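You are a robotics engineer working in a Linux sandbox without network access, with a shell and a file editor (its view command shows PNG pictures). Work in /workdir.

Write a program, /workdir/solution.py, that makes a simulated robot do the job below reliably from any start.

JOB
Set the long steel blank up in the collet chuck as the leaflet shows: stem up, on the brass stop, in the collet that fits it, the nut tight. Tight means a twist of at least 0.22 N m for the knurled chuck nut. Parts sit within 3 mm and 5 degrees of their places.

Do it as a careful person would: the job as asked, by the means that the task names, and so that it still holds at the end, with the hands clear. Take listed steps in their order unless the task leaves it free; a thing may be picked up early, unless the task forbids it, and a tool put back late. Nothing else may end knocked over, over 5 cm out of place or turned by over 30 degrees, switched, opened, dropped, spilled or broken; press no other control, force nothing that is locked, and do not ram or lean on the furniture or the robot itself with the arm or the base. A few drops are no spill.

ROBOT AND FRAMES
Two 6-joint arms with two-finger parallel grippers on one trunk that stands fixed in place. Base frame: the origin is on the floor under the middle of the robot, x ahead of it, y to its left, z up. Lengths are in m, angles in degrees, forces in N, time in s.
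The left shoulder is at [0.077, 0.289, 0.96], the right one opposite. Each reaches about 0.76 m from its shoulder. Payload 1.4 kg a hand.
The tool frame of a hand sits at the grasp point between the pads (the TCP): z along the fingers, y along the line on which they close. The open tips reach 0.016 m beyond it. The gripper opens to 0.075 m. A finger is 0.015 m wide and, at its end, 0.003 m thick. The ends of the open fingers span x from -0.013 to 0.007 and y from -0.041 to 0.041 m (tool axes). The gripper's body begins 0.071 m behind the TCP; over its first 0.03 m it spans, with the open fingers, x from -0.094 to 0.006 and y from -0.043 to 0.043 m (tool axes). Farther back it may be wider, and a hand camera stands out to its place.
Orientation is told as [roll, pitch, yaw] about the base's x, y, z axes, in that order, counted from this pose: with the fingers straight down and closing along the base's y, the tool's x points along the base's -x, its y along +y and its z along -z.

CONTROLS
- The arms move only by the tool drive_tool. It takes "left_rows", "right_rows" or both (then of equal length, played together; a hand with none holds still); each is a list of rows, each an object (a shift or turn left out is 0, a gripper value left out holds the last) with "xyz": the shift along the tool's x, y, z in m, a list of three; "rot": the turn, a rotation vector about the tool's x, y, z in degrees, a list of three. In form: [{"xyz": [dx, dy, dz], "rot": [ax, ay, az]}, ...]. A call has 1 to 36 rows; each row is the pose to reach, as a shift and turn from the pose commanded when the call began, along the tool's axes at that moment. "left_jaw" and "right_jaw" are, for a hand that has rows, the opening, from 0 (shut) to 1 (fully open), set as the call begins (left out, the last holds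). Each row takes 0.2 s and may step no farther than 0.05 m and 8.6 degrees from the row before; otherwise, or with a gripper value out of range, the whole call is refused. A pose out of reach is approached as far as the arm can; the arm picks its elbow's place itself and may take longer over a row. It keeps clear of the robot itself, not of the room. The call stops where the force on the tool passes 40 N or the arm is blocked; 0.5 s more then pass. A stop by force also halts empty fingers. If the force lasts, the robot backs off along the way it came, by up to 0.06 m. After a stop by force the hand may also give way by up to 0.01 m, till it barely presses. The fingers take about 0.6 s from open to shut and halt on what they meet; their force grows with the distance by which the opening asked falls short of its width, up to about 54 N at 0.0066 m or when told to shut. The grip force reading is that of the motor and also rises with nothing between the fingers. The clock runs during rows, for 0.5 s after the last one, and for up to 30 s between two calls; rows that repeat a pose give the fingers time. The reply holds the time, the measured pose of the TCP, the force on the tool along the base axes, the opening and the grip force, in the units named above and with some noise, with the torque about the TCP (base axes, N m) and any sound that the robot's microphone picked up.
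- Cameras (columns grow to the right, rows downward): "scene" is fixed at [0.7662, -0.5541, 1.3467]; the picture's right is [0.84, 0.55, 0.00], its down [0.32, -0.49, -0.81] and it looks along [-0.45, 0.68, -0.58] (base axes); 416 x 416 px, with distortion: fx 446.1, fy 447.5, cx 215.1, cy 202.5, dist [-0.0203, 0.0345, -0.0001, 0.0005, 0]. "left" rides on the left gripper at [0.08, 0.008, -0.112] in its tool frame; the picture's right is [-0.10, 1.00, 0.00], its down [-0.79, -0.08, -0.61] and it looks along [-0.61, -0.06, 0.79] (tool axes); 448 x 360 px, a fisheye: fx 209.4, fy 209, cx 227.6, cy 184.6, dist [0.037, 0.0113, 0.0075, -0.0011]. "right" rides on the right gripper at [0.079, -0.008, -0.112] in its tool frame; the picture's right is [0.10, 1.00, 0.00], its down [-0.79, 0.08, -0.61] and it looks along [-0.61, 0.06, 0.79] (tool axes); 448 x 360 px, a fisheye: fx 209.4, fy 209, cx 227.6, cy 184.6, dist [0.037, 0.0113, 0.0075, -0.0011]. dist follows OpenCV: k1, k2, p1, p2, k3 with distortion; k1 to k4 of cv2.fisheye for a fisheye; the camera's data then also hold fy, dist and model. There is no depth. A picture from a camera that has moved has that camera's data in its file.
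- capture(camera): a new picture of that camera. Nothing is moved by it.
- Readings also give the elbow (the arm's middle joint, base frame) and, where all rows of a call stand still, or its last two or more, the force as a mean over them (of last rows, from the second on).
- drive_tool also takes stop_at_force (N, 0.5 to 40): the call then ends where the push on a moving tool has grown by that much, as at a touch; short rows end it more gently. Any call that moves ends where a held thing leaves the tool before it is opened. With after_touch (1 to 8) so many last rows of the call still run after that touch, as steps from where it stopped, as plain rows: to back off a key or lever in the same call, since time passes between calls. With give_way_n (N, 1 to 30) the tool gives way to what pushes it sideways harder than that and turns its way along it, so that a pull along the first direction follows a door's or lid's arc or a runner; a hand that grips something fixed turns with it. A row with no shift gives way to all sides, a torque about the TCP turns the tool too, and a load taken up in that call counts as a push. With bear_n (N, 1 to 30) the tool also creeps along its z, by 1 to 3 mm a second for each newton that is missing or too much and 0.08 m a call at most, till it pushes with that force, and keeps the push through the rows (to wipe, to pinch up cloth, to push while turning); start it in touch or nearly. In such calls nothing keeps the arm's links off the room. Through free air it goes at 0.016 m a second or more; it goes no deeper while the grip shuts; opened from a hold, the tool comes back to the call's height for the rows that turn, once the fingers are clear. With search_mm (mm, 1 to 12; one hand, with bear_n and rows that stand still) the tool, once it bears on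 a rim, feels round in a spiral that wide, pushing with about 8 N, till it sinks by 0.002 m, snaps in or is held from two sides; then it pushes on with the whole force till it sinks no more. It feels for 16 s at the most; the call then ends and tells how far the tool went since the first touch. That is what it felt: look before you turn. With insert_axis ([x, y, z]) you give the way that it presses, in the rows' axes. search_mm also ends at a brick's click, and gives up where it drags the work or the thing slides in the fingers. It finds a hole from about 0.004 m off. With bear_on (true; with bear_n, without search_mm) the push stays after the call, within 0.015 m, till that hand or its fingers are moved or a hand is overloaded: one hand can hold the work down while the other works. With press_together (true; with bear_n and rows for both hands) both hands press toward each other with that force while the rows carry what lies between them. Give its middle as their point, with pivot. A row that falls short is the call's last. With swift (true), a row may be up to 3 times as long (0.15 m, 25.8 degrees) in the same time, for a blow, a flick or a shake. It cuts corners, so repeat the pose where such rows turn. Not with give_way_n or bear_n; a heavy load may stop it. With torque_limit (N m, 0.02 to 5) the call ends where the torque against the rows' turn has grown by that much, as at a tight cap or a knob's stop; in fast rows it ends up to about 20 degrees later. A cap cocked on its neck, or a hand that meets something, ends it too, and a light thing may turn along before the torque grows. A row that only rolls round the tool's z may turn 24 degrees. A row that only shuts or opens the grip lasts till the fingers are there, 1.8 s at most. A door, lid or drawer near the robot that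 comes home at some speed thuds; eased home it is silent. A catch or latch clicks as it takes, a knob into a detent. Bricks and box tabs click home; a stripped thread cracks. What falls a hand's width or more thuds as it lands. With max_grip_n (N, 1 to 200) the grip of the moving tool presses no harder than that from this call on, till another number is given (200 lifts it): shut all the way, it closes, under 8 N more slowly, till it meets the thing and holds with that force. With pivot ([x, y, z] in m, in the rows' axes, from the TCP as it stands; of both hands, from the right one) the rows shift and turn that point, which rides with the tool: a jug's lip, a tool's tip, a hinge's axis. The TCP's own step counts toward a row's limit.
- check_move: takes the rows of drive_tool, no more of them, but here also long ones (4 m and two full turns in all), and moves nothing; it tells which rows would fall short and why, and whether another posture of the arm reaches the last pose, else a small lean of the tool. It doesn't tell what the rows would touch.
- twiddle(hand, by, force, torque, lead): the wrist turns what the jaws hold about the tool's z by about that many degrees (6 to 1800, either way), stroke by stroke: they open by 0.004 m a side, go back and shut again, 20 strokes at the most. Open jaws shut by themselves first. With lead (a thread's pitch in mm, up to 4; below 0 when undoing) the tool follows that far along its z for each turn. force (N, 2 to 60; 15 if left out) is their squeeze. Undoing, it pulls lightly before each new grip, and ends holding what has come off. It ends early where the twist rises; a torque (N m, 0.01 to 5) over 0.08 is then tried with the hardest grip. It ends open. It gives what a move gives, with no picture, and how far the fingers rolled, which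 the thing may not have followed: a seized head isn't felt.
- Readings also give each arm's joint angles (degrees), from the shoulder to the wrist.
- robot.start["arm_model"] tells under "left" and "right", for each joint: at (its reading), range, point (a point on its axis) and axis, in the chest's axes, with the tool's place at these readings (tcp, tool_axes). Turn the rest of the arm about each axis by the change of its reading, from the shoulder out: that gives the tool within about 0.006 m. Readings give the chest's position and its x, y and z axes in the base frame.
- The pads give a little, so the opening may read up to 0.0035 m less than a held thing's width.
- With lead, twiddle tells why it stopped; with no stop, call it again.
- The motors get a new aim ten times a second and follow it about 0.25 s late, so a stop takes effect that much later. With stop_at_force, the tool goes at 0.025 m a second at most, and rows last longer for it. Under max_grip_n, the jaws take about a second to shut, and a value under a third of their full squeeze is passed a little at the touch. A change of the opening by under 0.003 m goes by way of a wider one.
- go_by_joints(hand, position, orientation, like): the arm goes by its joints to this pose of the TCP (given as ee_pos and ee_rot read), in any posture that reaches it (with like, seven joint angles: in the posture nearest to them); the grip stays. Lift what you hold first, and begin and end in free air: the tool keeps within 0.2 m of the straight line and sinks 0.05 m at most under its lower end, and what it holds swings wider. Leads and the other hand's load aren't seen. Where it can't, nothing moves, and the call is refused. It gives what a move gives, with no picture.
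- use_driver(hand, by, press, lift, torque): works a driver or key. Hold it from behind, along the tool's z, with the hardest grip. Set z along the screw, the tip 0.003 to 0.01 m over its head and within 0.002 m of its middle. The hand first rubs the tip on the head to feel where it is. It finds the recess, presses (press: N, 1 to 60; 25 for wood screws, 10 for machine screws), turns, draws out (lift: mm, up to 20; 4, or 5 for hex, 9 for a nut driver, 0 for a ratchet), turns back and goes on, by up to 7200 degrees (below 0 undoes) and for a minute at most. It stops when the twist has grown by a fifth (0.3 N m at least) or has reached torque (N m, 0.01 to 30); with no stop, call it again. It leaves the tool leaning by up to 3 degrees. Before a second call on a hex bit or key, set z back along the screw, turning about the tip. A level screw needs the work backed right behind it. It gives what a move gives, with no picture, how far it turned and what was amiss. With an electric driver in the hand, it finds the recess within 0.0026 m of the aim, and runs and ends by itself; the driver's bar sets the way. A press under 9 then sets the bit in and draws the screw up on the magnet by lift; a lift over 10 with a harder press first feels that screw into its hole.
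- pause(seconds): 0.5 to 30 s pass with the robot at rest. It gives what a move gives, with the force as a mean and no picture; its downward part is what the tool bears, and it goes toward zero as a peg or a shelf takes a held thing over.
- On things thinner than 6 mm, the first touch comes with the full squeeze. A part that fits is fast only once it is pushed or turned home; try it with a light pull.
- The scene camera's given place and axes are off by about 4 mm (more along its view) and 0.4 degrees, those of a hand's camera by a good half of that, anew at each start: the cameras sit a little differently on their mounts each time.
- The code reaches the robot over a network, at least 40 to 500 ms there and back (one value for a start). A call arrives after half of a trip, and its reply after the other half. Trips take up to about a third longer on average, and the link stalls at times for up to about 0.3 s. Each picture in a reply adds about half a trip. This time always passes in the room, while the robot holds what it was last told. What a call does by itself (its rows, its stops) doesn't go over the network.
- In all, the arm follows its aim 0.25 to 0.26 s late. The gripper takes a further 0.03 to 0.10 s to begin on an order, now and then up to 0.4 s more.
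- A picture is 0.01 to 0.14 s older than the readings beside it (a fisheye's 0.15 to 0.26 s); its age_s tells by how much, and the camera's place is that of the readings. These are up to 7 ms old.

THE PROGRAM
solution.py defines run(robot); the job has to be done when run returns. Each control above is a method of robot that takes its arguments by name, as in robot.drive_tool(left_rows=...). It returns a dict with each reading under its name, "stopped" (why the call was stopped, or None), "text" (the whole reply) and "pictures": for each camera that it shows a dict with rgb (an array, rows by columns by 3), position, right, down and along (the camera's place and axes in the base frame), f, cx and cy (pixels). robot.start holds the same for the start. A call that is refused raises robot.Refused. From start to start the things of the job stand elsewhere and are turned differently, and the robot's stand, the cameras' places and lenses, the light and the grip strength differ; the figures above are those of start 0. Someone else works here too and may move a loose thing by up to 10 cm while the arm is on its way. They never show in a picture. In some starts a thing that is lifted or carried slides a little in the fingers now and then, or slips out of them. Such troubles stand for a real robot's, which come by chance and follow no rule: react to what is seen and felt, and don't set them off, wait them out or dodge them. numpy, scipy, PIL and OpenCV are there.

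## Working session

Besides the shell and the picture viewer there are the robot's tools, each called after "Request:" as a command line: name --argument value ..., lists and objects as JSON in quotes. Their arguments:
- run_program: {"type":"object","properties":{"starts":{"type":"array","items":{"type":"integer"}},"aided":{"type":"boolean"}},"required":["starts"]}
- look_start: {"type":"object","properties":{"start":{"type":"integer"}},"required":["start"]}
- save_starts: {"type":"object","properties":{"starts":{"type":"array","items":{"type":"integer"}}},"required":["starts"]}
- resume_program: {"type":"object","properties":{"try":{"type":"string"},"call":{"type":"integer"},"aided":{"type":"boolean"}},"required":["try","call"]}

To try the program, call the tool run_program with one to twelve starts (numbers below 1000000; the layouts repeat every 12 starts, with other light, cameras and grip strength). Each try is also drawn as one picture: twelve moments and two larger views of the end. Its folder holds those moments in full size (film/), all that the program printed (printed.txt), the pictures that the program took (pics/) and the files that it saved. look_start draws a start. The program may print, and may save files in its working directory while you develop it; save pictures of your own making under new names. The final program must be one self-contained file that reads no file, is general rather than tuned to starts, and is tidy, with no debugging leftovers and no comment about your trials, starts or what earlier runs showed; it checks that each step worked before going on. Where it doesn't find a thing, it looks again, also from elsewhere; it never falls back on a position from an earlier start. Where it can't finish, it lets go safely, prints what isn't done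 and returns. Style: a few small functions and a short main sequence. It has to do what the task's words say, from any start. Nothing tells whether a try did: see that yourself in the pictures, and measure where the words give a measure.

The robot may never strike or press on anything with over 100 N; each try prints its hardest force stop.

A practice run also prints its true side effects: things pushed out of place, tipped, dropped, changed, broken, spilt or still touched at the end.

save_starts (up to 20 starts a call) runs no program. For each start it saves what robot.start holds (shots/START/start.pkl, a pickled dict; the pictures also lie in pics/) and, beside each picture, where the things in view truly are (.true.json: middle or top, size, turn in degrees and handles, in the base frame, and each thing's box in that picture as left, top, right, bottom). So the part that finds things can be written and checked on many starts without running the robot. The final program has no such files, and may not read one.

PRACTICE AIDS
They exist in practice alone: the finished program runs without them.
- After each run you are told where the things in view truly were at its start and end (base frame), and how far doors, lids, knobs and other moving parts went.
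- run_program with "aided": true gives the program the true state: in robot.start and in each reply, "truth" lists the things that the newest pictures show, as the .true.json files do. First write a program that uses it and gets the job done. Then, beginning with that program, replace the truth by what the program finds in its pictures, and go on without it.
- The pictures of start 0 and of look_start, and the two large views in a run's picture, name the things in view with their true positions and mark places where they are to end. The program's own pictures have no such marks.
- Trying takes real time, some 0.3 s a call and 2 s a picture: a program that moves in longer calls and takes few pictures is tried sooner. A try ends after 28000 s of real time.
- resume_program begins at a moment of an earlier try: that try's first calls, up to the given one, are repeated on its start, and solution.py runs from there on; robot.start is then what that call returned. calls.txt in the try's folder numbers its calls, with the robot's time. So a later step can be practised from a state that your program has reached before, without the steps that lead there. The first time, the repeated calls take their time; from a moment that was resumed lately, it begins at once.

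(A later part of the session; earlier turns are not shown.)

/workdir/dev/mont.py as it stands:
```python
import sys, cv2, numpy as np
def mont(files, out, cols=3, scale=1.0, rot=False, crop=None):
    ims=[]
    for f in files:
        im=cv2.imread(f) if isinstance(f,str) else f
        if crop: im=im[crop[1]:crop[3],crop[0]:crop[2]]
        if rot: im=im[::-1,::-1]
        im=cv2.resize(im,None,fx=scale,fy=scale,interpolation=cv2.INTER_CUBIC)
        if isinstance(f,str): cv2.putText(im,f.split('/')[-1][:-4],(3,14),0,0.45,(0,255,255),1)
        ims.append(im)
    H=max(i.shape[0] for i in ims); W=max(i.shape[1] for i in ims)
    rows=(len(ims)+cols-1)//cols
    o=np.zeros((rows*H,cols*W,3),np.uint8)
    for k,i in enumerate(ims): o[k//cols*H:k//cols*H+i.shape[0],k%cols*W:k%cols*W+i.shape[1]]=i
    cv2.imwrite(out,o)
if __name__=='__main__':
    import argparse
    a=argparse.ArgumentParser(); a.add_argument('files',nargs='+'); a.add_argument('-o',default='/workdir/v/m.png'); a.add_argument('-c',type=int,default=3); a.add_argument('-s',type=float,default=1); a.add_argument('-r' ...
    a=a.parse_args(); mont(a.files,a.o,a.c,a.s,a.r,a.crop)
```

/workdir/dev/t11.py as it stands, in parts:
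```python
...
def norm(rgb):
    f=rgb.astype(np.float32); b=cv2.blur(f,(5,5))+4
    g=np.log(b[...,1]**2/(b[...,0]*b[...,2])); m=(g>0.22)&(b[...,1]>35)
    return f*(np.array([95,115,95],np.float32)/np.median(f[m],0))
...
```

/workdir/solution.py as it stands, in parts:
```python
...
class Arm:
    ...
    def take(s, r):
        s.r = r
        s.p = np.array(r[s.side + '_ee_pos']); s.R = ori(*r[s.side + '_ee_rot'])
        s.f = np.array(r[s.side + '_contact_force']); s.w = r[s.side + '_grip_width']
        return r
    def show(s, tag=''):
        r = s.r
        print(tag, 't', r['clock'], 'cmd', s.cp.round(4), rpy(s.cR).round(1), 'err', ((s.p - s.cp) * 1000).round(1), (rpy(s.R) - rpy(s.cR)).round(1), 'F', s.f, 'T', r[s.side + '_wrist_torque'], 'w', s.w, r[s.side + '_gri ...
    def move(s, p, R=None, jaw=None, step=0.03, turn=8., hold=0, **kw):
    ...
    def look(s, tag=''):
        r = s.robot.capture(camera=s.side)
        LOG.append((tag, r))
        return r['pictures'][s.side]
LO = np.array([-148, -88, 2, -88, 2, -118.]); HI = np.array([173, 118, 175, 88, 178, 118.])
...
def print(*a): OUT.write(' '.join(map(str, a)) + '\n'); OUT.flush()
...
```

```bash
cd /workdir/dev; cat > p1.py <<'EOF'
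"""Set the long steel blank up in the collet chuck: brass stop, collet, blank, nut."""
import cv2
import numpy as np
from numpy.linalg import inv, norm
from scipy.spatial.transform import Rotation

MM, DEG = 0.001, np.pi / 180
X, Y, Z = np.eye(3)
BENCH = 0.72


class Trouble(Exception):
    """A step did not work."""


# ---------------------------------------------------------------- geometry

def pose(shift=(0, 0, 0), turn=(0, 0, 0)):
    """The 4 x 4 pose with this shift and this rotation vector."""
    frame = np.eye(4)
    frame[:3, :3], frame[:3, 3] = cv2.Rodrigues(np.array(turn, float))[0], shift
    return frame


def rotvec(frame):
    return Rotation.from_matrix(frame[:3, :3]).as_rotvec()


def placed(frame, points):
    return np.asarray(points) @ frame[:3, :3].T + frame[:3, 3]


def heading(angle):
    return np.stack([np.cos(angle), np.sin(angle), 0 * angle], -1)


def turned_solid(*profile):
    """Points on a convex turned shape, given as (radius, height) pairs in mm."""
    return np.concatenate([r * heading(np.arange(0, 360, 7.5) * DEG) + z * Z for r, z in profile]) * MM


DOWN = pose(turn=np.pi * Y)


def hand_pose(point, yaw, lean):
    """Fingers down at the point, leaning forward by `lean` and closing on a level line."""
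    return pose(point, yaw * Z) @ pose(turn=-lean * Y) @ DOWN


# ---------------------------------------------------------------- the robot's build

UPPER_ARM, FOREARM, WRIST_DROP, HAND = 0.264, np.array([-0.06, 0, 0.245]), 0.074, np.array([0.044, 0, 0.1663])
JOINT_RANGE = np.array([[-100, -60, 24, -88, -88, -118], [100, 118, 170, 88, 88, 118]]) * DEG
JAW = 0.075
FINGER = np.array([[-57, 1.9, -43.6], [-6.5, 0, 15.5], [5.7, 0, 15.2], [6.1, 2.55, 15.6],
                   [6.1, 7.4, -11.8], [7.5, 25.5, -58.8]]) * MM


def links(sign, q):
    """The frames of the elbow, the wrist and the TCP at these joint angles."""
    elbow = pose([0.06, 0.3 * sign, 0.96], q[0] * Z) @ pose(0.02 * X, q[1] * Y) @ pose(UPPER_ARM * Z, q[2] * Y)
    wrist = elbow @ pose(FOREARM, (q[3] - np.pi) * Y)
    return elbow, wrist, wrist @ pose(-WRIST_DROP * Z, q[4] * X) @ pose(turn=q[5] * Z) @ DOWN @ pose(HAND)


def joints(sign, tcp):
    """The joint angles for a pose of the TCP; out of reach, the elbow comes out straight."""
    x, y, z = placed(tcp, -HAND) - [0.06, 0.3 * sign, 0.96]
    swing = np.arctan2(y, x)
    rest = pose(turn=-swing * Z) @ tcp @ DOWN
    pitch = np.arctan2(rest[0, 2], rest[2, 2])
    out, up = np.hypot(x, y) - 0.02 + WRIST_DROP * np.sin(pitch), z + WRIST_DROP * np.cos(pitch)
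    fore = norm(FOREARM)
    bend = np.arccos(np.clip((out ** 2 + up ** 2 - UPPER_ARM ** 2 - fore ** 2) / (2 * UPPER_ARM * fore), -1, 1))
    shoulder = np.arctan2(out, up) - np.arctan2(fore * np.sin(bend), UPPER_ARM + fore * np.cos(bend))
    elbow = bend + np.arctan2(-FOREARM[0], FOREARM[2])
    return np.array([swing, shoulder, elbow, pitch + np.pi - shoulder - elbow,
                     -np.arcsin(rest[1, 2]), np.arctan2(rest[1, 0], rest[1, 1])])


def joint_room(q):
    return min((q - JOINT_RANGE[0]).min(), (JOINT_RANGE[1] - q).min())


# ---------------------------------------------------------------- estimation

class Belief:
    """A Kalman filter over named quantities: the errors of the arms and the places of things."""

    def __init__(self):
        self.mean, self.cov, self.slots = np.zeros(0), np.zeros((0, 0)), {}

    def __getitem__(self, name):
        return self.mean[self.slots[name]]

    def __contains__(self, name):
        return name in self.slots

    def put(self, name, mean, sigma):
        """Start a quantity afresh."""
        if name not in self:
            self.slots[name] = len(self.mean) + np.arange(len(mean))
            self.mean, self.cov = np.pad(self.mean, (0, len(mean))), np.pad(self.cov, (0, len(mean)))
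        self.loosen(name, sigma, keep=0)
        self.mean[self.slots[name]] = mean

    def loosen(self, name, sigma, keep=1):
        """Scale a quantity by `keep` and let it drift by `sigma`."""
        at, scale = self.slots[name], np.ones(len(self.mean))
        scale[at] = keep
        self.mean, self.cov = self.mean * scale, self.cov * np.outer(scale, scale)
        self.cov[at, at] += np.square(sigma)

    def update(self, names, misfit):
        """Take in measurements. misfit() gives a row for each, in sigmas; outliers lose their weight."""
        at = np.concatenate([self.slots[name] for name in names])
        prior = self.mean.copy()
        for tolerance in (60, 20, 8, 4, 3, 3):
            miss, slopes = misfit(), []
            for i in at:
                self.mean[i] += 1e-6
                slopes.append((misfit() - miss) / 1e-6)
                self.mean[i] -= 1e-6
            weight = 1 / np.sqrt(1 + (miss ** 2).sum(1, keepdims=True) / tolerance ** 2)
            slope = (slopes * weight).reshape(len(at), -1).T
            spread = self.cov[:, at] @ slope.T
            gain = spread @ inv(slope @ spread[at] + np.eye(miss.size))
            self.mean = prior + gain @ (slope @ (self.mean - prior)[at] - (miss * weight).ravel())
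        self.cov = self.cov - gain @ spread.T
        self.cov = (self.cov + self.cov.T) / 2


# ---------------------------------------------------------------- pictures

BRIGHT, RED, YELLOW, BLUE = np.float32([[1 / 3, 1 / 3, 1 / 3], [1, -0.7, -0.3], [0.8, 0.2, -1], [-0.8, -0.2, 1]])


def is_green(r, g, b):
    return (g > 1.08 * r) & (g > 1.08 * b) & (g > 30)


def is_teal(r, g, b):
    return (b > 1.17 * r) & (g > 1.1 * r) & (b > 0.98 * g) & (b < 1.35 * g)


def is_white(r, g, b):
    return (r > 115) & (g < 1.08 * r)


class View:
    """A picture, balanced on the green of the bench, and the way from places to its pixels."""

    def __init__(self, picture, arm=None):
        self.lens, self.arm = picture, arm
        self.given = np.eye(4)
        self.given[:3] = np.transpose([picture[key] for key in ("right", "down", "along", "position")])
        rgb = np.float32(picture["rgb"])
        r, g, b = cv2.split(cv2.blur(rgb, (5, 5)) + 4)
        bench = rgb[(g * g > 1.25 * r * b) & (g > 35)]
        self.rgb = rgb * np.float32([95, 112, 95]) / np.median(bench, 0) if len(bench) > 500 else rgb
        self.open = cv2.erode(np.uint8(r + g + b > 18), np.ones((3, 3)), borderValue=0)
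        if arm:
            self.q, self.width = arm.q, arm.width
            self.open = cv2.circle(self.open * 0, (round(picture["cx"]), round(picture["cy"])), 228, 1, -1)
            for piece in arm.pieces():
                corners = cv2.convexHull(np.int32(self.pixels(piece, arm.mount()).round()))
                cv2.fillConvexPoly(self.open, corners, 0)
            self.open = cv2.erode(self.open, np.ones((3, 3)), borderValue=0)

    def hand(self):
        return self.arm.tcp(self.q)

    def camera(self):
        return self.hand() @ self.arm.mount() if self.arm else self.given

    def pixels(self, points, camera=None):
        x, y, z = np.moveaxis(placed(inv(self.camera() if camera is None else camera), points), -1, 0)
        lens, radius = self.lens, np.hypot(x, y) + 1e-9
        fisheye = lens.get("model") == "fisheye"
        ideal = np.arctan2(radius, z) if fisheye else radius / np.maximum(z, 0.01)
        terms = enumerate(lens.get("dist", [])[:4 if fisheye else 2], 1)
        scale = ideal * (1 + sum(k * ideal ** (2 * n) for n, k in terms)) / radius
        return np.stack([lens["cx"] + lens["f"] * x * scale, lens["cy"] + lens.get("fy", lens["f"]) * y * scale], -1)

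    def at(self, pixels):
        """The colours at an array of pixels; NaN where the camera sees nothing or its own hand."""
        pixels = np.float32(pixels)
        colours = cv2.remap(self.rgb, pixels, None, cv2.INTER_CUBIC)
        colours[cv2.remap(self.open, pixels, None, cv2.INTER_NEAREST) == 0] = np.nan
        return colours

    def shows(self, test, points):
        return test(*np.moveaxis(self.at(self.pixels(points)) + 4, -1, 0))


def grid(centre, half, step):
    ticks = np.arange(-round(half / step), round(half / step) + 1) * step
    return centre + ticks[:, None, None] * X + ticks[None, :, None] * Y


def share(mask, inner, outer, step):
    """For each cell of a grid, the share of the ring round it in which the mask holds."""
    radius = norm(grid(0, outer, step), axis=2)
    ring = np.float32((radius >= inner) & (radius <= outer))
    return cv2.filter2D(np.float32(mask), -1, ring / ring.sum(), borderType=cv2.BORDER_CONSTANT)


def summit(before, top, after):
    """Where the parabola through three evenly spaced values has its top."""
    return np.clip(0.5 * (before - after) / np.minimum(before - 2 * top + after, -1e-6), -1, 1)


# name: tint, inner and outer radius, height
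RINGS = {"chuck": (BRIGHT, 2.3 * MM, 4.8 * MM, BENCH + 12 * MM),
         "yellow ring": (YELLOW, 5 * MM, 10.7 * MM, BENCH + 46 * MM),
         "blue ring": (BLUE, 4 * MM, 10.7 * MM, BENCH + 46 * MM),
         "collet seat": (BRIGHT, 10.2 * MM, 13.7 * MM, BENCH + 17.3 * MM),
         "stop seat": (BRIGHT, 8.5 * MM, 12.2 * MM, BENCH + 14.5 * MM)}
BOLT_CIRCLE = 52.35 * MM


def ring_matches(view, name, centre, reach, step=0.5 * MM):
    """Where, near a place, the view shows a level ring of this kind: (likeness, place), the best first."""
    tint, inner, outer, height = RINGS[name]
    radius = norm(grid(0, outer + 2.5 * MM, step), axis=2)
    disc = np.float32(radius <= outer + 2.2 * MM)
    ring = np.float32(np.tanh((radius - inner) / (0.9 * MM)) - np.tanh((radius - outer) / (0.9 * MM)))
    ring = (ring - np.average(ring, weights=disc)) * disc
    places = grid(np.r_[centre[:2], height], reach + outer + 2.5 * MM, step)
    patch = view.at(view.pixels(places)) @ tint
    hidden, patch = np.float32(np.isnan(patch)), np.nan_to_num(patch)
    fit, total, squares, hidden = (cv2.matchTemplate(a, b, cv2.TM_CCORR) for a, b in
                                   ((patch, ring), (patch, disc), (patch ** 2, disc), (hidden, disc)))
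    like = fit / norm(ring) / np.sqrt(abs(squares - total ** 2 / disc.sum()) + 25 * disc.sum())
    peaks = (like == cv2.dilate(like, np.ones((7, 7)))) & (like > 0.6) & (hidden < 0.5)
    found = [(like[i, j], places[i + len(disc) // 2, j + len(disc) // 2]
              + step * (summit(*like[i - 1:i + 2, j]) * X + summit(*like[i, j - 1:j + 2]) * Y))
             for i, j in np.argwhere(peaks[1:-1, 1:-1]) + 1]
    return sorted(found, key=lambda match: -match[0])


def edges(image, pixels, normals, reach):
    """The steepest fall of a one-channel image along each normal: its place and its steepness."""
    steps = np.arange(-reach - 1, reach + 1.01, 0.5)
    profile = image(pixels[:, None] + steps[:, None] * normals[:, None])
    fall = np.nan_to_num(profile[:, :-2] - profile[:, 2:])
    rows, best = np.arange(len(fall)), fall[:, 1:-1].argmax(1) + 1
    offset = steps[best + 1] + 0.5 * summit(fall[rows, best - 1], fall[rows, best], fall[rows, best + 1])
    return pixels + offset[:, None] * normals, fall[rows, best] * (abs(offset) < reach)
EOF
cat > p2.py <<'EOF'


# ---------------------------------------------------------------- arms

class Arm:
    """An arm. Its poses are the true ones: the readings, corrected by the errors learnt from pictures."""

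    PLAY = np.array([0.2, 0.15, 0.15, 0.2, 0.25, 0.25]) * DEG

    def __init__(self, robot, belief, side):
        self.robot, self.belief, self.side, self.sign = robot, belief, side, 1 if side == "left" else -1
        self.errors = [side + kind for kind in (" offsets", " sag", " play", " mount")]
        for name, sigma in zip(self.errors, (np.array([1.2, 1.8, 1.5, 2.5, 2.5, 2.5]) * DEG, np.full(3, 0.6 * DEG),
                                             self.PLAY, np.array([2.2, 1.5, 2.4, 3, 3, 3]) * MM)):
            belief.put(name, 0 * sigma, sigma)
        self.note(robot.start)
        self.given_mount = inv(self.reading) @ View(robot.start["pictures"][side]).given
        self.seen_at, self.calibrated, self.load = self.q, False, np.zeros((0, 4))

    def note(self, reply):
        """Keep the readings of a reply."""
        turn = Rotation.from_euler("xyz", reply[self.side + "_ee_rot"], degrees=True).as_rotvec()
        self.reading = pose(reply[self.side + "_ee_pos"], turn) @ DOWN
        self.q, self.width = joints(self.sign, self.reading), reply[self.side + "_grip_width"]
        self.force = np.array(reply.get(self.side + "_mean force", reply[self.side + "_contact_force"]))
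        self.torque = np.array(reply[self.side + "_wrist_torque"])
        return reply["stopped"]

    def error(self, q):
        offsets, sag, play, _ = (self.belief[name] for name in self.errors)
        return offsets + play + np.r_[0, sag * np.sin(np.cumsum(q[1:4])), 0, 0]

    def tcp(self, q=None):
        q = self.q if q is None else q
        return links(self.sign, q + self.error(q))[2]

    def mount(self):
        shift, turn = self.belief[self.errors[3]].reshape(2, 3)
        return pose(shift) @ self.given_mount @ pose(turn=turn)

    def pieces(self):
        """The convex pieces of the hand that its camera sees, in the tool frame."""
        finger = np.r_[FINGER, [[0.007, 0.025, -0.073], [-0.08, 0, -0.073]]] + self.width / 2 * Y
        body = [[x, y, z] for x, z in ((0.006, -0.068), (-0.03, -0.058), (-0.01, -0.14)) for y in (-0.06, 0, 0.06)]
        return [finger[1:5], finger[1:5] * [1, -1, 1], finger[[0, 1, 4, 5, 6, 7]],
                finger[[0, 1, 4, 5, 6, 7]] * [1, -1, 1], np.array(body)]

    def spheres(self, tcp, width):
        """Spheres (x, y, z, radius) that cover the arm's end and its load."""
        elbow, wrist, _ = links(self.sign, joints(self.sign, tcp))
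        finger = np.array([[3, 1, 13, 3], [-4, 1, 13, 3], [3, 2, 3, 4], [-13, 2, 3, 4], [2, 3, -10, 5], [-23, 3, -10, 5],
                           [0, 6, -25, 7], [-34, 6, -25, 7], [-4, 10, -43, 10], [-45, 10, -43, 10],
                           [-7, 12, -64, 14], [-36, 12, -64, 14], [-66, 12, -64, 14]]) * MM + [0, width / 2, 0, 0]
        body = np.array([[x, y, -80, 20] for x in (-14, -44, -76) for y in (-26, 0, 26)]
                        + [[-44, 0, -120, 34], [-44, 0, -165, 38], [10, 0, -125, 8], [40, 0, -124, 8],
                           [65, 0, -123, 12], [88, 8 * self.sign, -122, 18]]) * MM
        spheres = np.r_[finger, finger * [1, -1, 1, 1], body, self.load]
        spheres[:, :3] = placed(tcp, spheres[:, :3])
        forearm = np.linspace(elbow[:3, 3], wrist[:3, 3], 4)
        return np.r_[spheres, np.c_[np.r_[forearm, placed(wrist, [[0.06, 0, -WRIST_DROP]])], np.full(5, 0.045)]]

    def drive(self, poses, width=None, **options):
        """Go through these poses; tell why the move was stopped, if it was."""
        rows = []
        for tcp in poses:
            q = joints(self.sign, tcp)
            step = inv(self.reading) @ links(self.sign, q - self.error(q - self.error(q)))[2]
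            rows.append({"xyz": step[:3, 3].tolist(), "rot": (rotvec(step) / DEG).tolist()})
        if width is not None:
            options[self.side + "_jaw"] = float(np.clip(width / JAW, 0, 1))
        return self.note(self.robot.drive_tool(**{self.side + "_rows": rows}, **options))

    def line(self, goal, step=0.02, fraction=1):
        """The poses on the straight way to a goal, or on a fraction of that way."""
        start = self.tcp()
        way = inv(start) @ goal
        count = int(np.clip(max(norm(way[:3, 3]) / step, norm(rotvec(way)) / (6 * DEG)) + 1, 1, 32))
        return [start @ pose(way[:3, 3] * t, rotvec(way) * t) for t in np.linspace(0, fraction, count + 1)[1:]]

    def view(self):
        """A new picture from this hand, at rest."""
        self.note(self.robot.pause(seconds=0.5))
        keep = np.exp(-abs(self.q - self.seen_at).max() / (40 * DEG) - 0.02)
        self.belief.loosen(self.errors[2], self.PLAY * np.sqrt(1 - keep ** 2), keep)
        self.seen_at = self.q
        return View(self.robot.capture(camera=self.side)["pictures"][self.side], self)


# ---------------------------------------------------------------- the bench

class Bench:
    """What is known of the bench: its landmarks, the parts and what stands in the way."""

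    def __init__(self, robot):
        self.robot, self.belief = robot, Belief()
        self.arms = [Arm(robot, self.belief, side) for side in ("left", "right")]
        self.views, self.leaflet, self.posts = [], None, {}

    def chuck(self, height):
        return np.r_[self.belief["chuck"][:2], BENCH + height]

    def landmarks(self):
        bolts = self.chuck(0) + BOLT_CIRCLE * heading(self.belief["chuck"][2] + np.arange(4) * np.pi / 2)
        marks = [("chuck", bolt) for bolt in bolts]
        marks += [(name, self.belief[name]) for name in list(RINGS)[1:] if name in self.belief]
        return [(name, np.r_[place[:2], RINGS[name][3]]) for name, place in marks]

    def register(self, view, seen):
        """Correct the arm and the landmarks by the places at which a view shows landmarks {index: place}."""
        pixels = view.pixels(list(seen.values()))
        names = [self.landmarks()[i][0] for i in seen]
        sigma = np.array([[0.2 if name == "chuck" else 0.5 if "seat" in name else 0.3] for name in names])
        self.belief.update(view.arm.errors + sorted(set(names)), lambda: (
            view.pixels(np.array([place for _, place in self.landmarks()])[list(seen)]) - pixels) / sigma)

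    def look(self, arm):
        """Take a picture from a hand and learn from the landmarks in it where the hand is."""
        view, seen = arm.view(), {}
        for i, (name, place) in enumerate(self.landmarks()):
            sight = view.camera()[:3, 3] - place
            if sight[2] > (0.6 if "seat" in name else 0.35) * norm(sight):
                seen.update({i: found for _, found in ring_matches(view, name, place, 0.008 if arm.calibrated else 0.012)[:1]})
        if seen:
            self.register(view, seen)
        self.views.append(view)
        return view

    def clearance(self, spheres, but=()):
        """The least distance of these spheres from the bench and what stands on it."""
        centres, radii = spheres[:, :3], spheres[:, 3]
        gaps = [centres[:, 2] - BENCH + np.where(radii > 0.011, -0.008, 0.015)]
        if self.leaflet is not None:
            gaps.append(-placed(inv(self.leaflet), centres)[:, 0])
        for name, posts in self.posts.items():
            for x, y, radius, top in posts if name not in but else ():
                beside, above = np.hypot(centres[:, 0] - x, centres[:, 1] - y) - radius, centres[:, 2] - top
                gaps.append(np.where(np.minimum(beside, above) > 0, np.hypot(beside, above), np.maximum(beside, above)))
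        return (np.min(gaps, 0) - radii).min()


def route(bench, arm, goal, width):
    """The way to a goal, up, across and down, that keeps clear of things with the least lift."""
    def lifted(tcp, height):
        way = [joints(arm.sign, tcp)]
        for lift in np.arange(0.01, height - tcp[2, 3], 0.01):
            inward = -heading(way[0][0])
            tries = (joints(arm.sign, pose(lift * Z + back * inward) @ tcp) for back in np.arange(0, lift, 0.005))
            way += [next((q for q in tries if joint_room(q - arm.error(q)) > 0), way[-1])]
        return way

    best = None
    for height in BENCH + np.arange(0.04, 0.29, 0.03):
        up, down = lifted(arm.tcp(), height), lifted(goal, height)[::-1]
        across = np.linspace(up[-1], down[0], int(abs(up[-1] - down[0]) @ [1, 1, 1, 0.6, 0.6, 0.4] / (3 * DEG)) + 2)
        way = [links(arm.sign, q)[2] for q in up[2:-1:2] + list(across) + down[::-2][::-1]]
        gaps = np.array([bench.clearance(arm.spheres(tcp, max(width, arm.width))) for tcp in way])
        cost = (np.maximum(0, 0.015 - gaps) ** 2).sum() + 2e-4 * height
        if best is None or cost < best[0]:
            best = cost, way
    return best[1]


def travel(bench, arm, goal, width=None):
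    """Take a hand to a goal through free air."""
    way = route(bench, arm, goal, width or 0)
    for first in range(0, len(way), 20):
        stopped = arm.drive(way[first:first + 20], width if first == 0 else None)
        if stopped:
            raise Trouble("the arm was stopped on its way: " + stopped)


def park(bench, arm):
    travel(bench, arm, hand_pose([0.19, 0.4 * arm.sign, 1.0], 20 * DEG * arm.sign, 0))


def strain(bench, arm, tcp, width, but=()):
    """How awkward a pose is: 0 with room to spare, infinite out of reach or in collision."""
    q = joints(arm.sign, tcp)
    room = min(joint_room(q - arm.error(q)), joint_room(q) + 4 * DEG)
    gap = bench.clearance(arm.spheres(tcp, width), but) if room > 0 else -1
    return np.inf if gap < 0 else max(0, 1 - room / (12 * DEG)) ** 2 + 3 * max(0, 1 - gap / 0.018) ** 2


def vantage(bench, arm, point, yaw, lean, back=0.12):
    """A pose from which the hand looks at a point, as near to this yaw and lean as it can."""
    def cost(option):
        return strain(bench, arm, option[1], JAW) + option[0]

    options = [(abs(a) / 40 + abs(b * DEG - lean) / (20 * DEG), hand_pose(point, yaw + a * DEG, b * DEG) @ pose(-back * Z))
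               for a in range(-90, 91, 15) for b in range(0, 51, 10)]
    best = min(options, key=cost)
    return best[1] if cost(best) < np.inf else None


# ---------------------------------------------------------------- finding things

def chuck_candidates(views):
    """Places that look like the chuck's teal plate on the green bench, the likeliest first."""
    step = 4 * MM
    places, score = grid([0.45, 0, BENCH + 0.012], 0.64, step)[85:-75], 0
    for view in views:
        sight = view.camera()[:3, 3] - places
        teal = view.shows(is_teal, places) & (sight[..., 2] > 0.5 * norm(sight, axis=2))
        like = share(teal, 0.02, 0.046, step) * (1 - share(teal, 0.062, 0.08, step)) ** 4
        like *= share(view.shows(is_green, places), 0.06, 0.08, step)
        score = score + (0.5 * cv2.dilate(like, np.ones((15, 15))) + 0.1 * like if view.arm else like)
    for _ in range(4):
        best = places[np.unravel_index(score.argmax(), score.shape)]
        if score.max() > 0.15:
            yield best
        score[norm(places - best, axis=2) < 0.09] = 0


def find_leaflet(views, chuck):
    """The frame of the leaflet's face, x pointing into it; its foot runs along the bench's front edge."""
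    depths, best = np.arange(-0.16, 0.34, 0.003), (0.5, None)
    for angle in np.arange(-80, 81) * DEG:
        places = np.r_[chuck[:2], BENCH + 0.002] + depths[:, None, None] * heading(angle)
        places = places + np.arange(-0.2, 0.25, 0.01)[:, None] * heading(angle - np.pi / 2)
        green, white = (np.array([view.shows(test, places) for view in views]) for test in (is_green, is_white))
        foot = (green[:, :-4] & white[:, 4:]).any(0).mean(1) * (depths[2:-2] > 0.12)
        front = (~green[:, :-4] & green[:, 4:]).any(0).mean(1) * (depths[2:-2] < -0.04)
        foot = np.convolve(foot, [0.3, 0.4, 0.3], "same")
        if foot.max() + front.max() / 2 > best[0]:
            best = foot.max() + front.max() / 2, pose(places[foot.argmax() + 2, 20], angle * Z)
    return None if best[1] is None else best[1] @ pose(turn=20 * DEG * Y)


def find_bolts(view, near):
    """The chuck's middle and turn, and the places of its bolts {index: place}, if the view shows three."""
    found = ring_matches(view, "chuck", near, 0.1, 0.8 * MM)[:12]
    best = (0, None)
    for a, b in ((a, b) for _, a in found for _, b in found if abs(norm(a - b) / BOLT_CIRCLE - 2 ** 0.5) < 0.2):
        middle = (a + b + np.cross(Z, b - a)) / 2
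        corners = enumerate([a, b, 2 * middle - a, 2 * middle - b])
        bolts = {i: (like, place) for i, corner in corners for like, place in found[::-1] if norm(place - corner) < 0.008}
        score = sum(like for like, _ in bolts.values())
        if len(bolts) > 2 and score > best[0] and view.shows(is_teal, grid(middle, 0.04, 0.004)).mean() > 0.1:
            best = score, (np.r_[middle[:2], np.arctan2(*(a - middle)[1::-1])], {i: bolts[i][1] for i in bolts})
    return best[1]


def fit_mount(arm, views):
    """Learn where the camera sits from the outline of the open fingers."""
    light = cv2.GaussianBlur(np.mean([view.rgb @ BRIGHT for view in views], 0), (0, 0), 0.7)
    sides = np.diff(FINGER, axis=0)
    spots = np.r_[np.linspace(0.35, 0.95, 8), 1.3, 1.6, 2.4, 2.5, 2.6, np.linspace(3.15, 3.85, 6), np.linspace(4.1, 4.7, 8)]
    along = sides[spots.astype(int)]
    points = FINGER[spots.astype(int)] + along * (spots % 1)[:, None] + JAW / 2 * Y
    points, along = np.r_[points, points * [1, -1, 1]], np.r_[along, along * [-1, 1, -1]]

    def outline(shift=0):
        return views[0].pixels(points + shift * along, arm.mount())

    for reach, sigma in ((9, 4), (4, 2), (2, 0.4)):
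        normals = (outline(0.01) - outline()) @ [[0, -1], [1, 0]]
        normals /= norm(normals, axis=1, keepdims=True)
        image = -np.log(light + 10) if reach > 2 else -light
        found, _ = edges(lambda pixels: cv2.remap(image, np.float32(pixels), None, cv2.INTER_CUBIC), outline(), normals, reach)
        arm.belief.update(arm.errors[3:], lambda: ((outline() - found) * normals).sum(1, keepdims=True) / sigma)


def bearing(arm, point):
    return np.arctan2(point[1] - 0.3 * arm.sign, point[0] - 0.06)


def sight_chuck(bench, arm, near):
    """Look for the chuck's bolts near a place; if they are there, tie this arm to them."""
    for turn, lean, aside in ((0, 0, 0.03), (40, 0, 0.03), (-40, 0, 0.03), (0, 10, -0.02)):
        point = near + aside * heading(bearing(arm, near))
        goal = vantage(bench, arm, point, bearing(arm, near) + turn * DEG, lean * DEG, 0.14)
        if goal is None:
            continue
        travel(bench, arm, goal, JAW)
        view = arm.view()
        found = find_bolts(view, near)
        if found:
            if "chuck" not in bench.belief:
                bench.belief.put("chuck", np.r_[near[:2], found[0][2]], [0.015, 0.015, 0.2])
            quarter = round((found[0][2] - bench.belief["chuck"][2]) / (np.pi / 2))
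            bench.register(view, {(i + quarter) % 4: place for i, place in found[1].items()})
            bench.views.append(view)
            return True
    return False


def find_rings(bench):
    """Take the coloured rings and the empty seats on the boards as further landmarks."""
    for name in list(RINGS)[1:]:
        if name in bench.belief:
            continue
        found = [match for view in bench.views[-3:] for match in ring_matches(view, name, bench.chuck(0), 0.26, 1.3 * MM)[:3]
                 if match[0] > 0.75 and all(norm(match[1] - place) > 0.03 for _, place in bench.landmarks())]
        votes = [sum(like for like, other in found if norm(other - place) < 0.005) for _, place in found]
        if max(votes, default=0) > 1.6:
            bench.belief.put(name, found[np.argmax(votes)][1][:2], 0.005)


def calibrate(bench, arm):
    """Look at the chuck and its surroundings from several sides, to learn the errors of an arm."""
    for turn, lean, aside in ((35, 0, 0), (70, 0, 0.04), (40, 20, 0.08), (0, 35, 0), (-35, 15, 0.06), (-70, 0, 0), (0, 15, 0.08)):
        yaw = bearing(arm, bench.chuck(0)) + arm.sign * turn * DEG
        goal = vantage(bench, arm, bench.chuck(0.012) + aside * heading(yaw), yaw, lean * DEG, 0.13)
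        if goal is not None:
            travel(bench, arm, goal, JAW)
            bench.look(arm)
            find_rings(bench)
    fit_mount(arm, [view for view in bench.views if view.arm is arm])
    arm.calibrated = True


def survey(bench):
    views = [View(bench.robot.start["pictures"][arm.side], arm) for arm in bench.arms]
    for arm in bench.arms:
        park(bench, arm)
    scene = View(bench.robot.capture(camera="scene")["pictures"]["scene"])
    for near in chuck_candidates(views + [scene]):
        bench.leaflet = find_leaflet([scene], near)
        arm = bench.arms[0 if near[1] > -0.02 else 1]
        bench.posts["all"] = [(*near[:2], 0.5, BENCH + 0.1)]
        if sight_chuck(bench, arm, near):
            calibrate(bench, arm)
            return arm
        park(bench, arm)
    raise Trouble("the chuck was not found")
EOF
cat > p3.py <<'EOF'


def run(robot):
    bench = Bench(robot)
    DBG['bench'] = bench
    arm = survey(bench)
    park(bench, arm)
    other = bench.arms[arm is bench.arms[0]]
    if sight_chuck(bench, other, bench.chuck(0.012)):
        calibrate(bench, other)
    for n in bench.belief.slots: log(n, bench.belief[n] * 1000, np.sqrt(np.diag(bench.belief.cov))[bench.belief.slots[n]] * 1000)
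EOF
cat > dbg.py <<'EOF'


# ---- development wrapper
import pickle as _pickle, time as _time, traceback as _tb
np.set_printoptions(suppress=True, linewidth=220, precision=2)
DBG = {'log': [], 'out': [], 'truth': {}}
def log(*a): DBG['out'].append(f"[{len(DBG['log'])}] " + ' '.join(' '.join(str(x).split()) for x in a))
class _Rec:
    def __init__(s, robot):
        s.robot, s.start, s.Refused = robot, robot.start, robot.Refused
        DBG['truth'].update({t['name']: t for t in robot.start.get('truth', [])})
    def __getattr__(s, name):
        def call(**kw):
            r = getattr(s.robot, name)(**kw)
            DBG['log'].append([name, kw, r])
            DBG['truth'].update({t['name']: t for t in r.get('truth', [])})
            extra = [l for l in r['text'].split('\n') if not l.startswith(('left', 'right', 'chest', 'clock', 'taken'))]
            if r['stopped'] or extra: log('   !', name, r['stopped'], extra)
            return r
        return call
_register = Bench.register
def _reg(self, view, seen):
    px = view.pixels(list(seen.values())); P = lambda: view.pixels(np.array([p for _, p in self.landmarks()])[list(seen)])
    a = norm(P() - px, axis=1); t = view.hand(); _register(self, view, seen); d = view.hand()
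    DBG['log'][-1][2]['seen'] = ([self.landmarks()[i][0] for i in seen], list(seen), px)
    log('  reg', view.arm.side, list(seen), a.round(1), norm(P() - px, axis=1).round(1), 'moved', (d[:3, 3] - t[:3, 3]) * 1000, rotvec(d @ inv(t)) / DEG)
Bench.register = _reg
_look = Bench.look
def _lk(self, arm):
    v = _look(self, arm); DBG['log'][-1][2]['est'] = dict(q=v.q, width=v.width, hand=v.hand(), mount=arm.mount(), chuck=self.belief['chuck'], belief=(self.belief.mean.copy(), self.belief.cov.copy(), dict(self.belief.slots)))
    return v
Bench.look = _lk
_run = run
def run(robot):
    DBG.update(log=[], out=[], truth={}); t = _time.process_time()
    try: _run(_Rec(robot))
    except Exception as e: DBG['out'].append(_tb.format_exc()); print('CRASH', repr(e)[:200])
    log('cpu', _time.process_time() - t)
    open('out.txt', 'w').write('\n'.join(DBG['out']) + '\n')
    _pickle.dump((robot.start, DBG['log']), open('log.pkl', 'wb'))
EOF
cat p1.py p2.py p3.py dbg.py > ../solution.py
cat > fake.py <<'EOF'
# kinematic dry run: checks the rows' limits
import sys,pickle,os; sys.path.insert(0,'/workdir'); os.chdir('/tmp')
from solution import *
class F:
    Refused=ValueError
    def __init__(s,i): s.start=pickle.load(open(f'/workdir/shots/{i}/start.pkl','rb')); s.r=dict(s.start)
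    def pause(s,**k): return dict(s.r)
    def capture(s,**k): return dict(s.r)
    def drive_tool(s,**k):
        for side in ('left','right'):
            if side+'_rows' in k:
                T=pose(s.r[side+'_ee_pos'],Rotation.from_euler('xyz',s.r[side+'_ee_rot'],degrees=True).as_rotvec())@DOWN; P=np.eye(4)
                for r in k[side+'_rows']:
                    Q=pose(r['xyz'],np.array(r['rot'])*DEG); d=inv(P)@Q; P=Q
                    assert norm(d[:3,3])<.05 and norm(rotvec(d))<8.6*DEG,(norm(d[:3,3]),norm(rotvec(d))/DEG)
                T=T@P; s.r[side+'_ee_pos']=T[:3,3]; s.r[side+'_ee_rot']=Rotation.from_matrix((T@DOWN)[:3,:3]).as_euler('xyz',degrees=True); print(side,len(k[side+'_rows']),T[:3,3],s.r[side+'_ee_rot'])
        return dict(s.r)
run(F(int(sys.argv[1]))); print(open('out.txt').read())
EOF
python3 fake.py 4 | cut -c1-200 | head -40; df -h /workdir | tail -1
```

```text
left 20 [0.19 0.4  1.  ] [ 0.03 -0.01 19.01]
left 2 [0.19 0.4  1.  ] [ 0. -0. 20.]
right 20 [ 0.3  -0.22  0.99] [ 0.18 -0.07 -7.24]
right 20 [ 0.25 -0.35  1.  ] [  0.06  -0.05 -14.98]
right 14 [ 0.19 -0.4   1.  ] [ -0.  -0. -20.]
left 20 [0.31 0.38 0.99] [ 0.51 -3.02  7.26]
left 20 [0.42 0.3  0.95] [ 0.57 -6.26 -6.15]
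left 20 [0.49 0.15 0.88] [  0.11  -9.52 -19.52]
left 4 [0.49 0.13 0.87] [ -0.   -10.   -21.52]
left 12 [0.49 0.11 0.87] [ -0.   -10.    18.48]
left 16 [0.5  0.14 0.87] [  0.   -10.   -61.52]
left 20 [0.45 0.15 0.87] [  0.06  -9.65 -28.5 ]
left 5 [0.44 0.15 0.87] [ -0.   -10.   -21.52]
left 20 [0.39 0.29 0.94] [ 0.56 -6.39 -6.67]
left 20 [0.28 0.38 0.98] [ 0.47 -2.6   9.02]
left 15 [0.19 0.4  1.  ] [ 0. -0. 20.]
right 20 [ 0.31 -0.42  0.99] [ -0.55  -3.48 -15.57]
right 20 [ 0.44 -0.4   0.93] [ -0.49  -7.21 -10.92]
right 16 [ 0.52 -0.36  0.87] [ -0.   -10.    -7.46]
right 12 [ 0.53 -0.38  0.87] [  0.   -10.    32.54]
right 16 [ 0.53 -0.35  0.87] [  0.   -10.   -47.46]
right 20 [ 0.48 -0.35  0.87] [  0.06  -9.65 -14.44]
right 5 [ 0.47 -0.35  0.87] [  0.   -10.    -7.46]
right 20 [ 0.36 -0.41  0.95] [ -0.6   -5.65 -12.85]
right 20 [ 0.22 -0.41  0.99] [ -0.24  -1.11 -18.57]
right 6 [ 0.19 -0.4   1.  ] [ -0.  -0. -20.]
left 20 [0.3  0.37 0.99] [ 0.   -0.    4.96]
left 20 [0.39 0.27 0.95] [  0.    -0.   -10.88]
left 20 [0.43 0.12 0.88] [  0.    -0.   -26.71]
left 4 [0.42 0.1  0.87] [  0.    -0.   -29.08]
left 11 [0.42 0.1  0.87] [ 0.    0.   10.92]
left 15 [0.42 0.1  0.87] [  0.    -0.   -69.08]
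left 20 [0.39 0.12 0.87] [  1.5   -5.94 -44.65]
left 13 [0.36 0.13 0.87] [  0.   -10.   -29.08]
left 20 [0.33 0.3  0.94] [ 0.6  -5.65 -7.92]
left 20 [0.22 0.39 0.99] [ 0.24 -1.11 14.42]
left 6 [0.19 0.4  1.  ] [ 0. -0. 20.]
CRASH Trouble('the chuck was not found')
Traceback (most recent call last):
  File "/workdir/solution.py", line 621, in run
/dev/vda        252G  1.6G   80G   2% /
```

```bash
cd /workdir/dev; sed -i 's|0.6, 0.6, 0.4\] / (3 \* DEG)|1, 1, 1] / (7.5 * DEG)|' p2.py; cat p1.py p2.py p3.py dbg.py > ../solution.py; python3 fake.py 0 | cut -c1-200 | tail -5
```

```text
    raise Trouble("the chuck was not found")
solution.Trouble: the chuck was not found

[65] cpu 2.34060647
```

Request:
run_program --starts '[3,4,6,8,10,11]' --aided true

```text
start 3: the program ran to its end; ended at 109 s after 50 calls; force stops 0; side effects: none; picture: runs/008_start3/film.png
truly, at the start (base frame, m): depth stop middle [0.69, -0.039, 0.735], turned 109.0 degrees; red-ringed collet middle [0.408, 0.145, 0.738], turned -157.0 degrees; long steel blank middle [0.593, -0.019, 0.772], turned -45.0 degrees; knurled chuck nut middle [0.503, 0.086, 0.733], turned 49.0 degrees; blue-ringed collet middle [0.364, 0.204, 0.748], turned -45.0 degrees; yellow-ringed collet middle [0.277, 0.117, 0.748], turned -45.0 degrees; collet board middle [0.32, 0.16, 0.729], turned -45.0 degrees; collet chuck leaflet middle [0.608, 0.178, 0.867], turned -47.0 degrees; chuck parts board middle [0.547, -0.066, 0.732], turned -45.0 degrees
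truly, at the end (base frame, m): depth stop middle [0.69, -0.039, 0.735], turned 109.0 degrees; red-ringed collet middle [0.408, 0.145, 0.738], turned -157.0 degrees; long steel blank middle [0.593, -0.019, 0.772], turned -45.0 degrees; knurled chuck nut middle [0.503, 0.086, 0.733], turned 49.0 degrees; blue-ringed collet middle [0.364, 0.204, 0.748], turned -45.0 degrees; collet board middle [0.32, 0.16, 0.729], turned -45.0 degrees; yellow-ringed collet middle [0.277, 0.117, 0.748], turned -45.0 degrees
CRASH Trouble('the chuck was not found')

start 4: the program ran to its end; ended at 95 s after 49 calls; force stops 0; side effects: none; picture: runs/008_start4/film.png
truly, at the start (base frame, m): depth stop middle [0.571, 0.103, 0.735], turned 8.0 degrees; red-ringed collet middle [0.568, 0.183, 0.738], turned 120.0 degrees; long steel blank middle [0.624, -0.027, 0.772], turned -106.0 degrees; knurled chuck nut middle [0.433, 0.183, 0.738], turned 116.0 degrees; round nozzle middle [0.475, -0.137, 0.746], turned -90.0 degrees; two-way branch middle [0.475, -0.209, 0.752], turned -90.0 degrees; hose board middle [0.52, -0.173, 0.73], turned -90.0 degrees; coolant valve fitting middle [0.56, -0.137, 0.759], turned -90.0 degrees; chuck parts board middle [0.561, -0.009, 0.732], turned -106.0 degrees; short hose piece middle [0.565, -0.209, 0.751], turned -90.0 degrees; yellow-ringed collet middle [0.478, 0.287, 0.748], turned -90.0 degrees
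truly, at the end (base frame, m): depth stop middle [0.571, 0.103, 0.735], turned 8.0 degrees; red-ringed collet middle [0.568, 0.183, 0.738], turned 120.0 degrees; long steel blank middle [0.624, -0.027, 0.772], turned -106.0 degrees; knurled chuck nut middle [0.433, 0.183, 0.738], turned 116.0 degrees; yellow-ringed collet middle [0.478, 0.287, 0.748], turned -90.0 degrees; two-way branch middle [0.475, -0.209, 0.752], turned -90.0 degrees
CRASH Trouble('the chuck was not found')

start 6: the program ran to its end; ended at 135 s after 59 calls; force stops 0; side effects: none; picture: runs/008_start6/film.png
truly, at the start (base frame, m): depth stop middle [0.423, 0.444, 0.735], turned 109.0 degrees; red-ringed collet middle [0.427, 0.238, 0.738], turned -17.0 degrees; long steel blank middle [0.573, 0.371, 0.772], turned -38.0 degrees; knurled chuck nut middle [0.266, 0.356, 0.733], turned -50.0 degrees; yellow-ringed collet middle [0.241, 0.435, 0.748], turned -45.0 degrees; collet board middle [0.285, 0.479, 0.729], turned -45.0 degrees; round nozzle middle [0.539, 0.133, 0.746], turned -45.0 degrees; blue-ringed collet middle [0.329, 0.523, 0.748], turned -45.0 degrees; two-way branch middle [0.59, 0.082, 0.752], turned -45.0 degrees; chuck parts board middle [0.533, 0.319, 0.732], turned -38.0 degrees; hose board middle [0.596, 0.139, 0.73], turned -45.0 degrees; coolant valve fitting middle [0.599, 0.193, 0.759], turned -45.0 degrees; collet chuck leaflet middle [0.565, 0.533, 0.867], turned -45.0 degrees; short hose piece middle [0.653, 0.146, 0.751], turned -45.0 degrees
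truly, at the end (base frame, m): depth stop middle [0.423, 0.444, 0.735], turned 109.0 degrees; red-ringed collet middle [0.427, 0.238, 0.738], turned -17.0 degrees; long steel blank middle [0.573, 0.371, 0.772], turned -38.0 degrees; knurled chuck nut middle [0.266, 0.356, 0.733], turned -50.0 degrees; yellow-ringed collet middle [0.241, 0.435, 0.748], turned -45.0 degrees; collet board middle [0.285, 0.479, 0.729], turned -45.0 degrees; blue-ringed collet middle [0.329, 0.523, 0.748], turned -45.0 degrees; chuck parts board middle [0.533, 0.319, 0.732], turned -38.0 degrees; collet chuck leaflet middle [0.592, 0.524, 0.867], turned -45.0 degrees
CRASH Trouble('the chuck was not found')

start 8: the program ran to its end; ended at 76 s after 35 calls; force stops 0; side effects: none; picture: runs/008_start8/film.png
truly, at the start (base frame, m): depth stop middle [0.338, 0.073, 0.735], turned 33.0 degrees; red-ringed collet middle [0.634, 0.027, 0.738], turned -115.0 degrees; long steel blank middle [0.563, -0.018, 0.772], turned -48.0 degrees; knurled chuck nut middle [0.506, 0.132, 0.733], turned 42.0 degrees; yellow-ringed collet middle [0.277, 0.117, 0.748], turned -45.0 degrees; blue-ringed collet middle [0.364, 0.204, 0.748], turned -45.0 degrees; collet board middle [0.32, 0.16, 0.729], turned -45.0 degrees; chuck parts board middle [0.514, -0.062, 0.732], turned -48.0 degrees; collet chuck leaflet middle [0.601, 0.215, 0.867], turned -45.0 degrees; round nozzle middle [0.574, -0.185, 0.746], turned -45.0 degrees; coolant valve fitting middle [0.634, -0.125, 0.759], turned -45.0 degrees; two-way branch middle [0.625, -0.236, 0.752], turned -45.0 degrees; hose board middle [0.631, -0.179, 0.73], turned -45.0 degrees; short hose piece middle [0.689, -0.173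, 0.751], turned -45.0 degrees
truly, at the end (base frame, m): depth stop middle [0.338, 0.073, 0.735], turned 33.0 degrees; red-ringed collet middle [0.634, 0.027, 0.738], turned -115.0 degrees; long steel blank middle [0.563, -0.018, 0.772], turned -48.0 degrees; knurled chuck nut middle [0.506, 0.132, 0.733], turned 42.0 degrees; blue-ringed collet middle [0.364, 0.204, 0.748], turned -45.0 degrees; yellow-ringed collet middle [0.277, 0.117, 0.748], turned -45.0 degrees; collet board middle [0.32, 0.16, 0.729], turned -45.0 degrees
CRASH Trouble('the chuck was not found')

start 10: the program ran to its end; ended at 87 s after 40 calls; force stops 0; side effects: none; picture: runs/008_start10/film.png
truly, at the start (base frame, m): depth stop middle [0.43, 0.167, 0.735], turned -132.0 degrees; red-ringed collet middle [0.479, 0.205, 0.738], turned -130.0 degrees; long steel blank middle [0.563, 0.055, 0.772], turned -25.0 degrees; knurled chuck nut middle [0.679, -0.024, 0.733], turned -113.0 degrees; yellow-ringed collet middle [0.277, 0.117, 0.748], turned -45.0 degrees; collet board middle [0.32, 0.16, 0.729], turned -45.0 degrees; blue-ringed collet middle [0.364, 0.204, 0.748], turned -45.0 degrees; chuck parts board middle [0.535, -0.004, 0.732], turned -25.0 degrees; round nozzle middle [0.574, -0.185, 0.746], turned -45.0 degrees; coolant valve fitting middle [0.634, -0.125, 0.759], turned -45.0 degrees
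truly, at the end (base frame, m): depth stop middle [0.43, 0.167, 0.735], turned -132.0 degrees; red-ringed collet middle [0.479, 0.205, 0.738], turned -130.0 degrees; long steel blank middle [0.563, 0.055, 0.772], turned -25.0 degrees; knurled chuck nut middle [0.679, -0.024, 0.733], turned -113.0 degrees; blue-ringed collet middle [0.364, 0.204, 0.748], turned -45.0 degrees; collet board middle [0.32, 0.16, 0.729], turned -45.0 degrees; yellow-ringed collet middle [0.277, 0.117, 0.748], turned -45.0 degrees
CRASH Trouble('the chuck was not found')

start 11: the program ran to its end; ended at 101 s after 50 calls; force stops 0; side effects: none; picture: runs/008_start11/film.png
truly, at the start (base frame, m): depth stop middle [0.487, 0.136, 0.735], turned -63.0 degrees; red-ringed collet middle [0.561, 0.156, 0.738], turned -172.0 degrees; long steel blank middle [0.654, -0.087, 0.772], turned -84.0 degrees; knurled chuck nut middle [0.604, 0.038, 0.733], turned -17.0 degrees; yellow-ringed collet middle [0.478, 0.237, 0.748], turned -90.0 degrees; round nozzle middle [0.475, -0.187, 0.746], turned -90.0 degrees; two-way branch middle [0.475, -0.259, 0.752], turned -90.0 degrees; collet board middle [0.54, 0.237, 0.729], turned -90.0 degrees; coolant valve fitting middle [0.56, -0.187, 0.759], turned -90.0 degrees; hose board middle [0.52, -0.223, 0.73], turned -90.0 degrees; blue-ringed collet middle [0.602, 0.237, 0.748], turned -90.0 degrees; chuck parts board middle [0.588, -0.094, 0.732], turned -84.0 degrees; short hose piece middle [0.565, -0.259, 0.751], turned -90.0 degrees
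truly, at the end (base frame, m): depth stop middle [0.487, 0.136, 0.735], turned -63.0 degrees; red-ringed collet middle [0.561, 0.156, 0.738], turned -172.0 degrees; long steel blank middle [0.654, -0.087, 0.772], turned -84.0 degrees; knurled chuck nut middle [0.604, 0.038, 0.733], turned -17.0 degrees; two-way branch middle [0.475, -0.259, 0.752], turned -90.0 degrees; yellow-ringed collet middle [0.478, 0.237, 0.748], turned -90.0 degrees; round nozzle middle [0.475, -0.187, 0.746], turned -90.0 degrees
CRASH Trouble('the chuck was not found')
```

```bash
cd /workdir; ls runs; cat runs/*_start3/out.txt | cut -c1-200; for f in runs/00[6-9]*/out.txt runs/01*/out.txt; do echo $f; grep -c reg $f; grep 'chuck\|cpu\|!' $f; done
```

```text
002_start8
003_start0
004_start0
004_start7
005_start7
008_start10
008_start11
008_start3
008_start4
008_start6
008_start8
Traceback (most recent call last):
  File "solution.py", line 621, in run
    try: _run(_Rec(robot))
         ~~~~^^^^^^^^^^^^^
  File "solution.py", line 580, in run
    arm = survey(bench)
  File "solution.py", line 574, in survey
    raise Trouble("the chuck was not found")
<run_path>.Trouble: the chuck was not found

[50] cpu 1.9420538420000002
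runs/008_start10/out.txt
0
    raise Trouble("the chuck was not found")
<run_path>.Trouble: the chuck was not found
[40] cpu 1.74634113
runs/008_start11/out.txt
0
    raise Trouble("the chuck was not found")
<run_path>.Trouble: the chuck was not found
[50] cpu 1.957550247
runs/008_start3/out.txt
0
    raise Trouble("the chuck was not found")
<run_path>.Trouble: the chuck was not found
[50] cpu 1.9420538420000002
runs/008_start4/out.txt
0
    raise Trouble("the chuck was not found")
<run_path>.Trouble: the chuck was not found
[49] cpu 1.913295101
runs/008_start6/out.txt
0
    raise Trouble("the chuck was not found")
<run_path>.Trouble: the chuck was not found
[59] cpu 2.341059354
runs/008_start8/out.txt
0
    raise Trouble("the chuck was not found")
<run_path>.Trouble: the chuck was not found
[35] cpu 1.32998006
runs/01*/out.txtgrep: runs/01*/out.txt: No such file or directory
grep: runs/01*/out.txt: No such file or directory
```

```bash
cd /workdir/dev; cat > off.py <<'EOF'
import sys,pickle,os,glob; sys.path.insert(0,'/workdir'); sys.path.insert(0,'/workdir/dev')
from solution import *
import solution as S
from mont import mont
class R0:
    def __init__(s,start): s.start=start
def load(run):
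    start,L=pickle.load(open(glob.glob(f'/workdir/runs/{run}/log.pkl')[0],'rb'))
    b=Bench(R0(start)); V=[]
    for i,(name,kw,r) in enumerate(L):
        if name=='capture':
            c=kw['camera']; arm={'left':b.arms[0],'right':b.arms[1]}.get(c)
            v=View(r['pictures'][c],arm); v.i=i+1; v.r=r; v.name=c; V.append(v)
        elif 'left_ee_pos' in r:
            for a in b.arms: a.note(r)
    return b,V,L
def restore(b,v):
    m,c,s=v.r['est']['belief']; b.belief.mean,b.belief.cov,b.belief.slots=m.copy(),c.copy(),dict(s)
def bgr(x): return np.ascontiguousarray(np.clip(np.nan_to_num(x),0,255).astype(np.uint8)[...,::-1])
EOF
cat > t12.py <<'EOF'
from off import *
b,V,L=load('008_start6')
print([(v.name,v.hand()[:3,3]) for v in V if v.arm])
print([(i,[t['centre'] for t in r['truth'] if t['name']=='collet chuck leaflet']) for i,(n,k,r) in enumerate(L) if n=='capture'])
v=V[1]
print(ring_matches(v,'chuck',np.array([.363,.322,.73]),.1,.0008))
mont([bgr(v.rgb*(0.5+.5*v.open[...,None])+40*(1-v.open[...,None])*[1,0,0]),bgr(v.at(v.pixels(grid([.363,.322,.732],.1,.0006))))],'/workdir/v/m.png',2,1.5)
EOF
python3 t12.py
```

```text
[('left', array([0.39, 0.33, 0.87])), ('left', array([0.39, 0.33, 0.87])), ('left', array([0.39, 0.33, 0.87])), ('left', array([0.32, 0.32, 0.87])), ('left', array([0.44, 0.42, 0.87])), ('left', array([0.43, 0.42, 0.87])), ('left', array([0.44, 0.42, 0.87])), ('left', array([0.36, 0.39, 0.87])), ('left', array([0.48, 0.54, 0.88])), ('left', array([0.5 , 0.51, 0.87])), ('left', array([0.44, 0.56, 0.88])), ('left', array([0.49, 0.53, 0.86])), ('left', array([0.32, 0.39, 0.87])), ('left', array([0.32, 0.4 , 0.87])), ('left', array([0.32, 0.39, 0.87])), ('left', array([0.25, 0.37, 0.87]))]
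[(3, [[0.565, 0.533, 0.867]]), (6, [[0.565, 0.533, 0.867]]), (9, [[0.565, 0.533, 0.867]]), (12, [[0.565, 0.533, 0.867]]), (15, [[0.565, 0.533, 0.867]]), (20, [[0.565, 0.533, 0.867]]), (23, [[0.565, 0.533, 0.867]]), (26, [[0.565, 0.533, 0.867]]), (29, [[0.565, 0.533, 0.867]]), (34, [[0.589, 0.556, 0.873]]), (37, [[0.589, 0.556, 0.873]]), (40, [[0.607, 0.539, 0.873]]), (43, [[0.605, 0.537, 0.873]]), (48, [[0.592, 0.524, 0.867]]), (51, [[0.592, 0.524, 0.867]]), (54, [[0.592, 0.524, 0.867]]), (57, [[0.592, 0.524, 0.867]])]
[(np.float32(0.67997676), array([0.31, 0.33, 0.73])), (np.float32(0.6475293), array([0.3 , 0.25, 0.73])), (np.float32(0.64659524), array([0.36, 0.38, 0.73]))]
```

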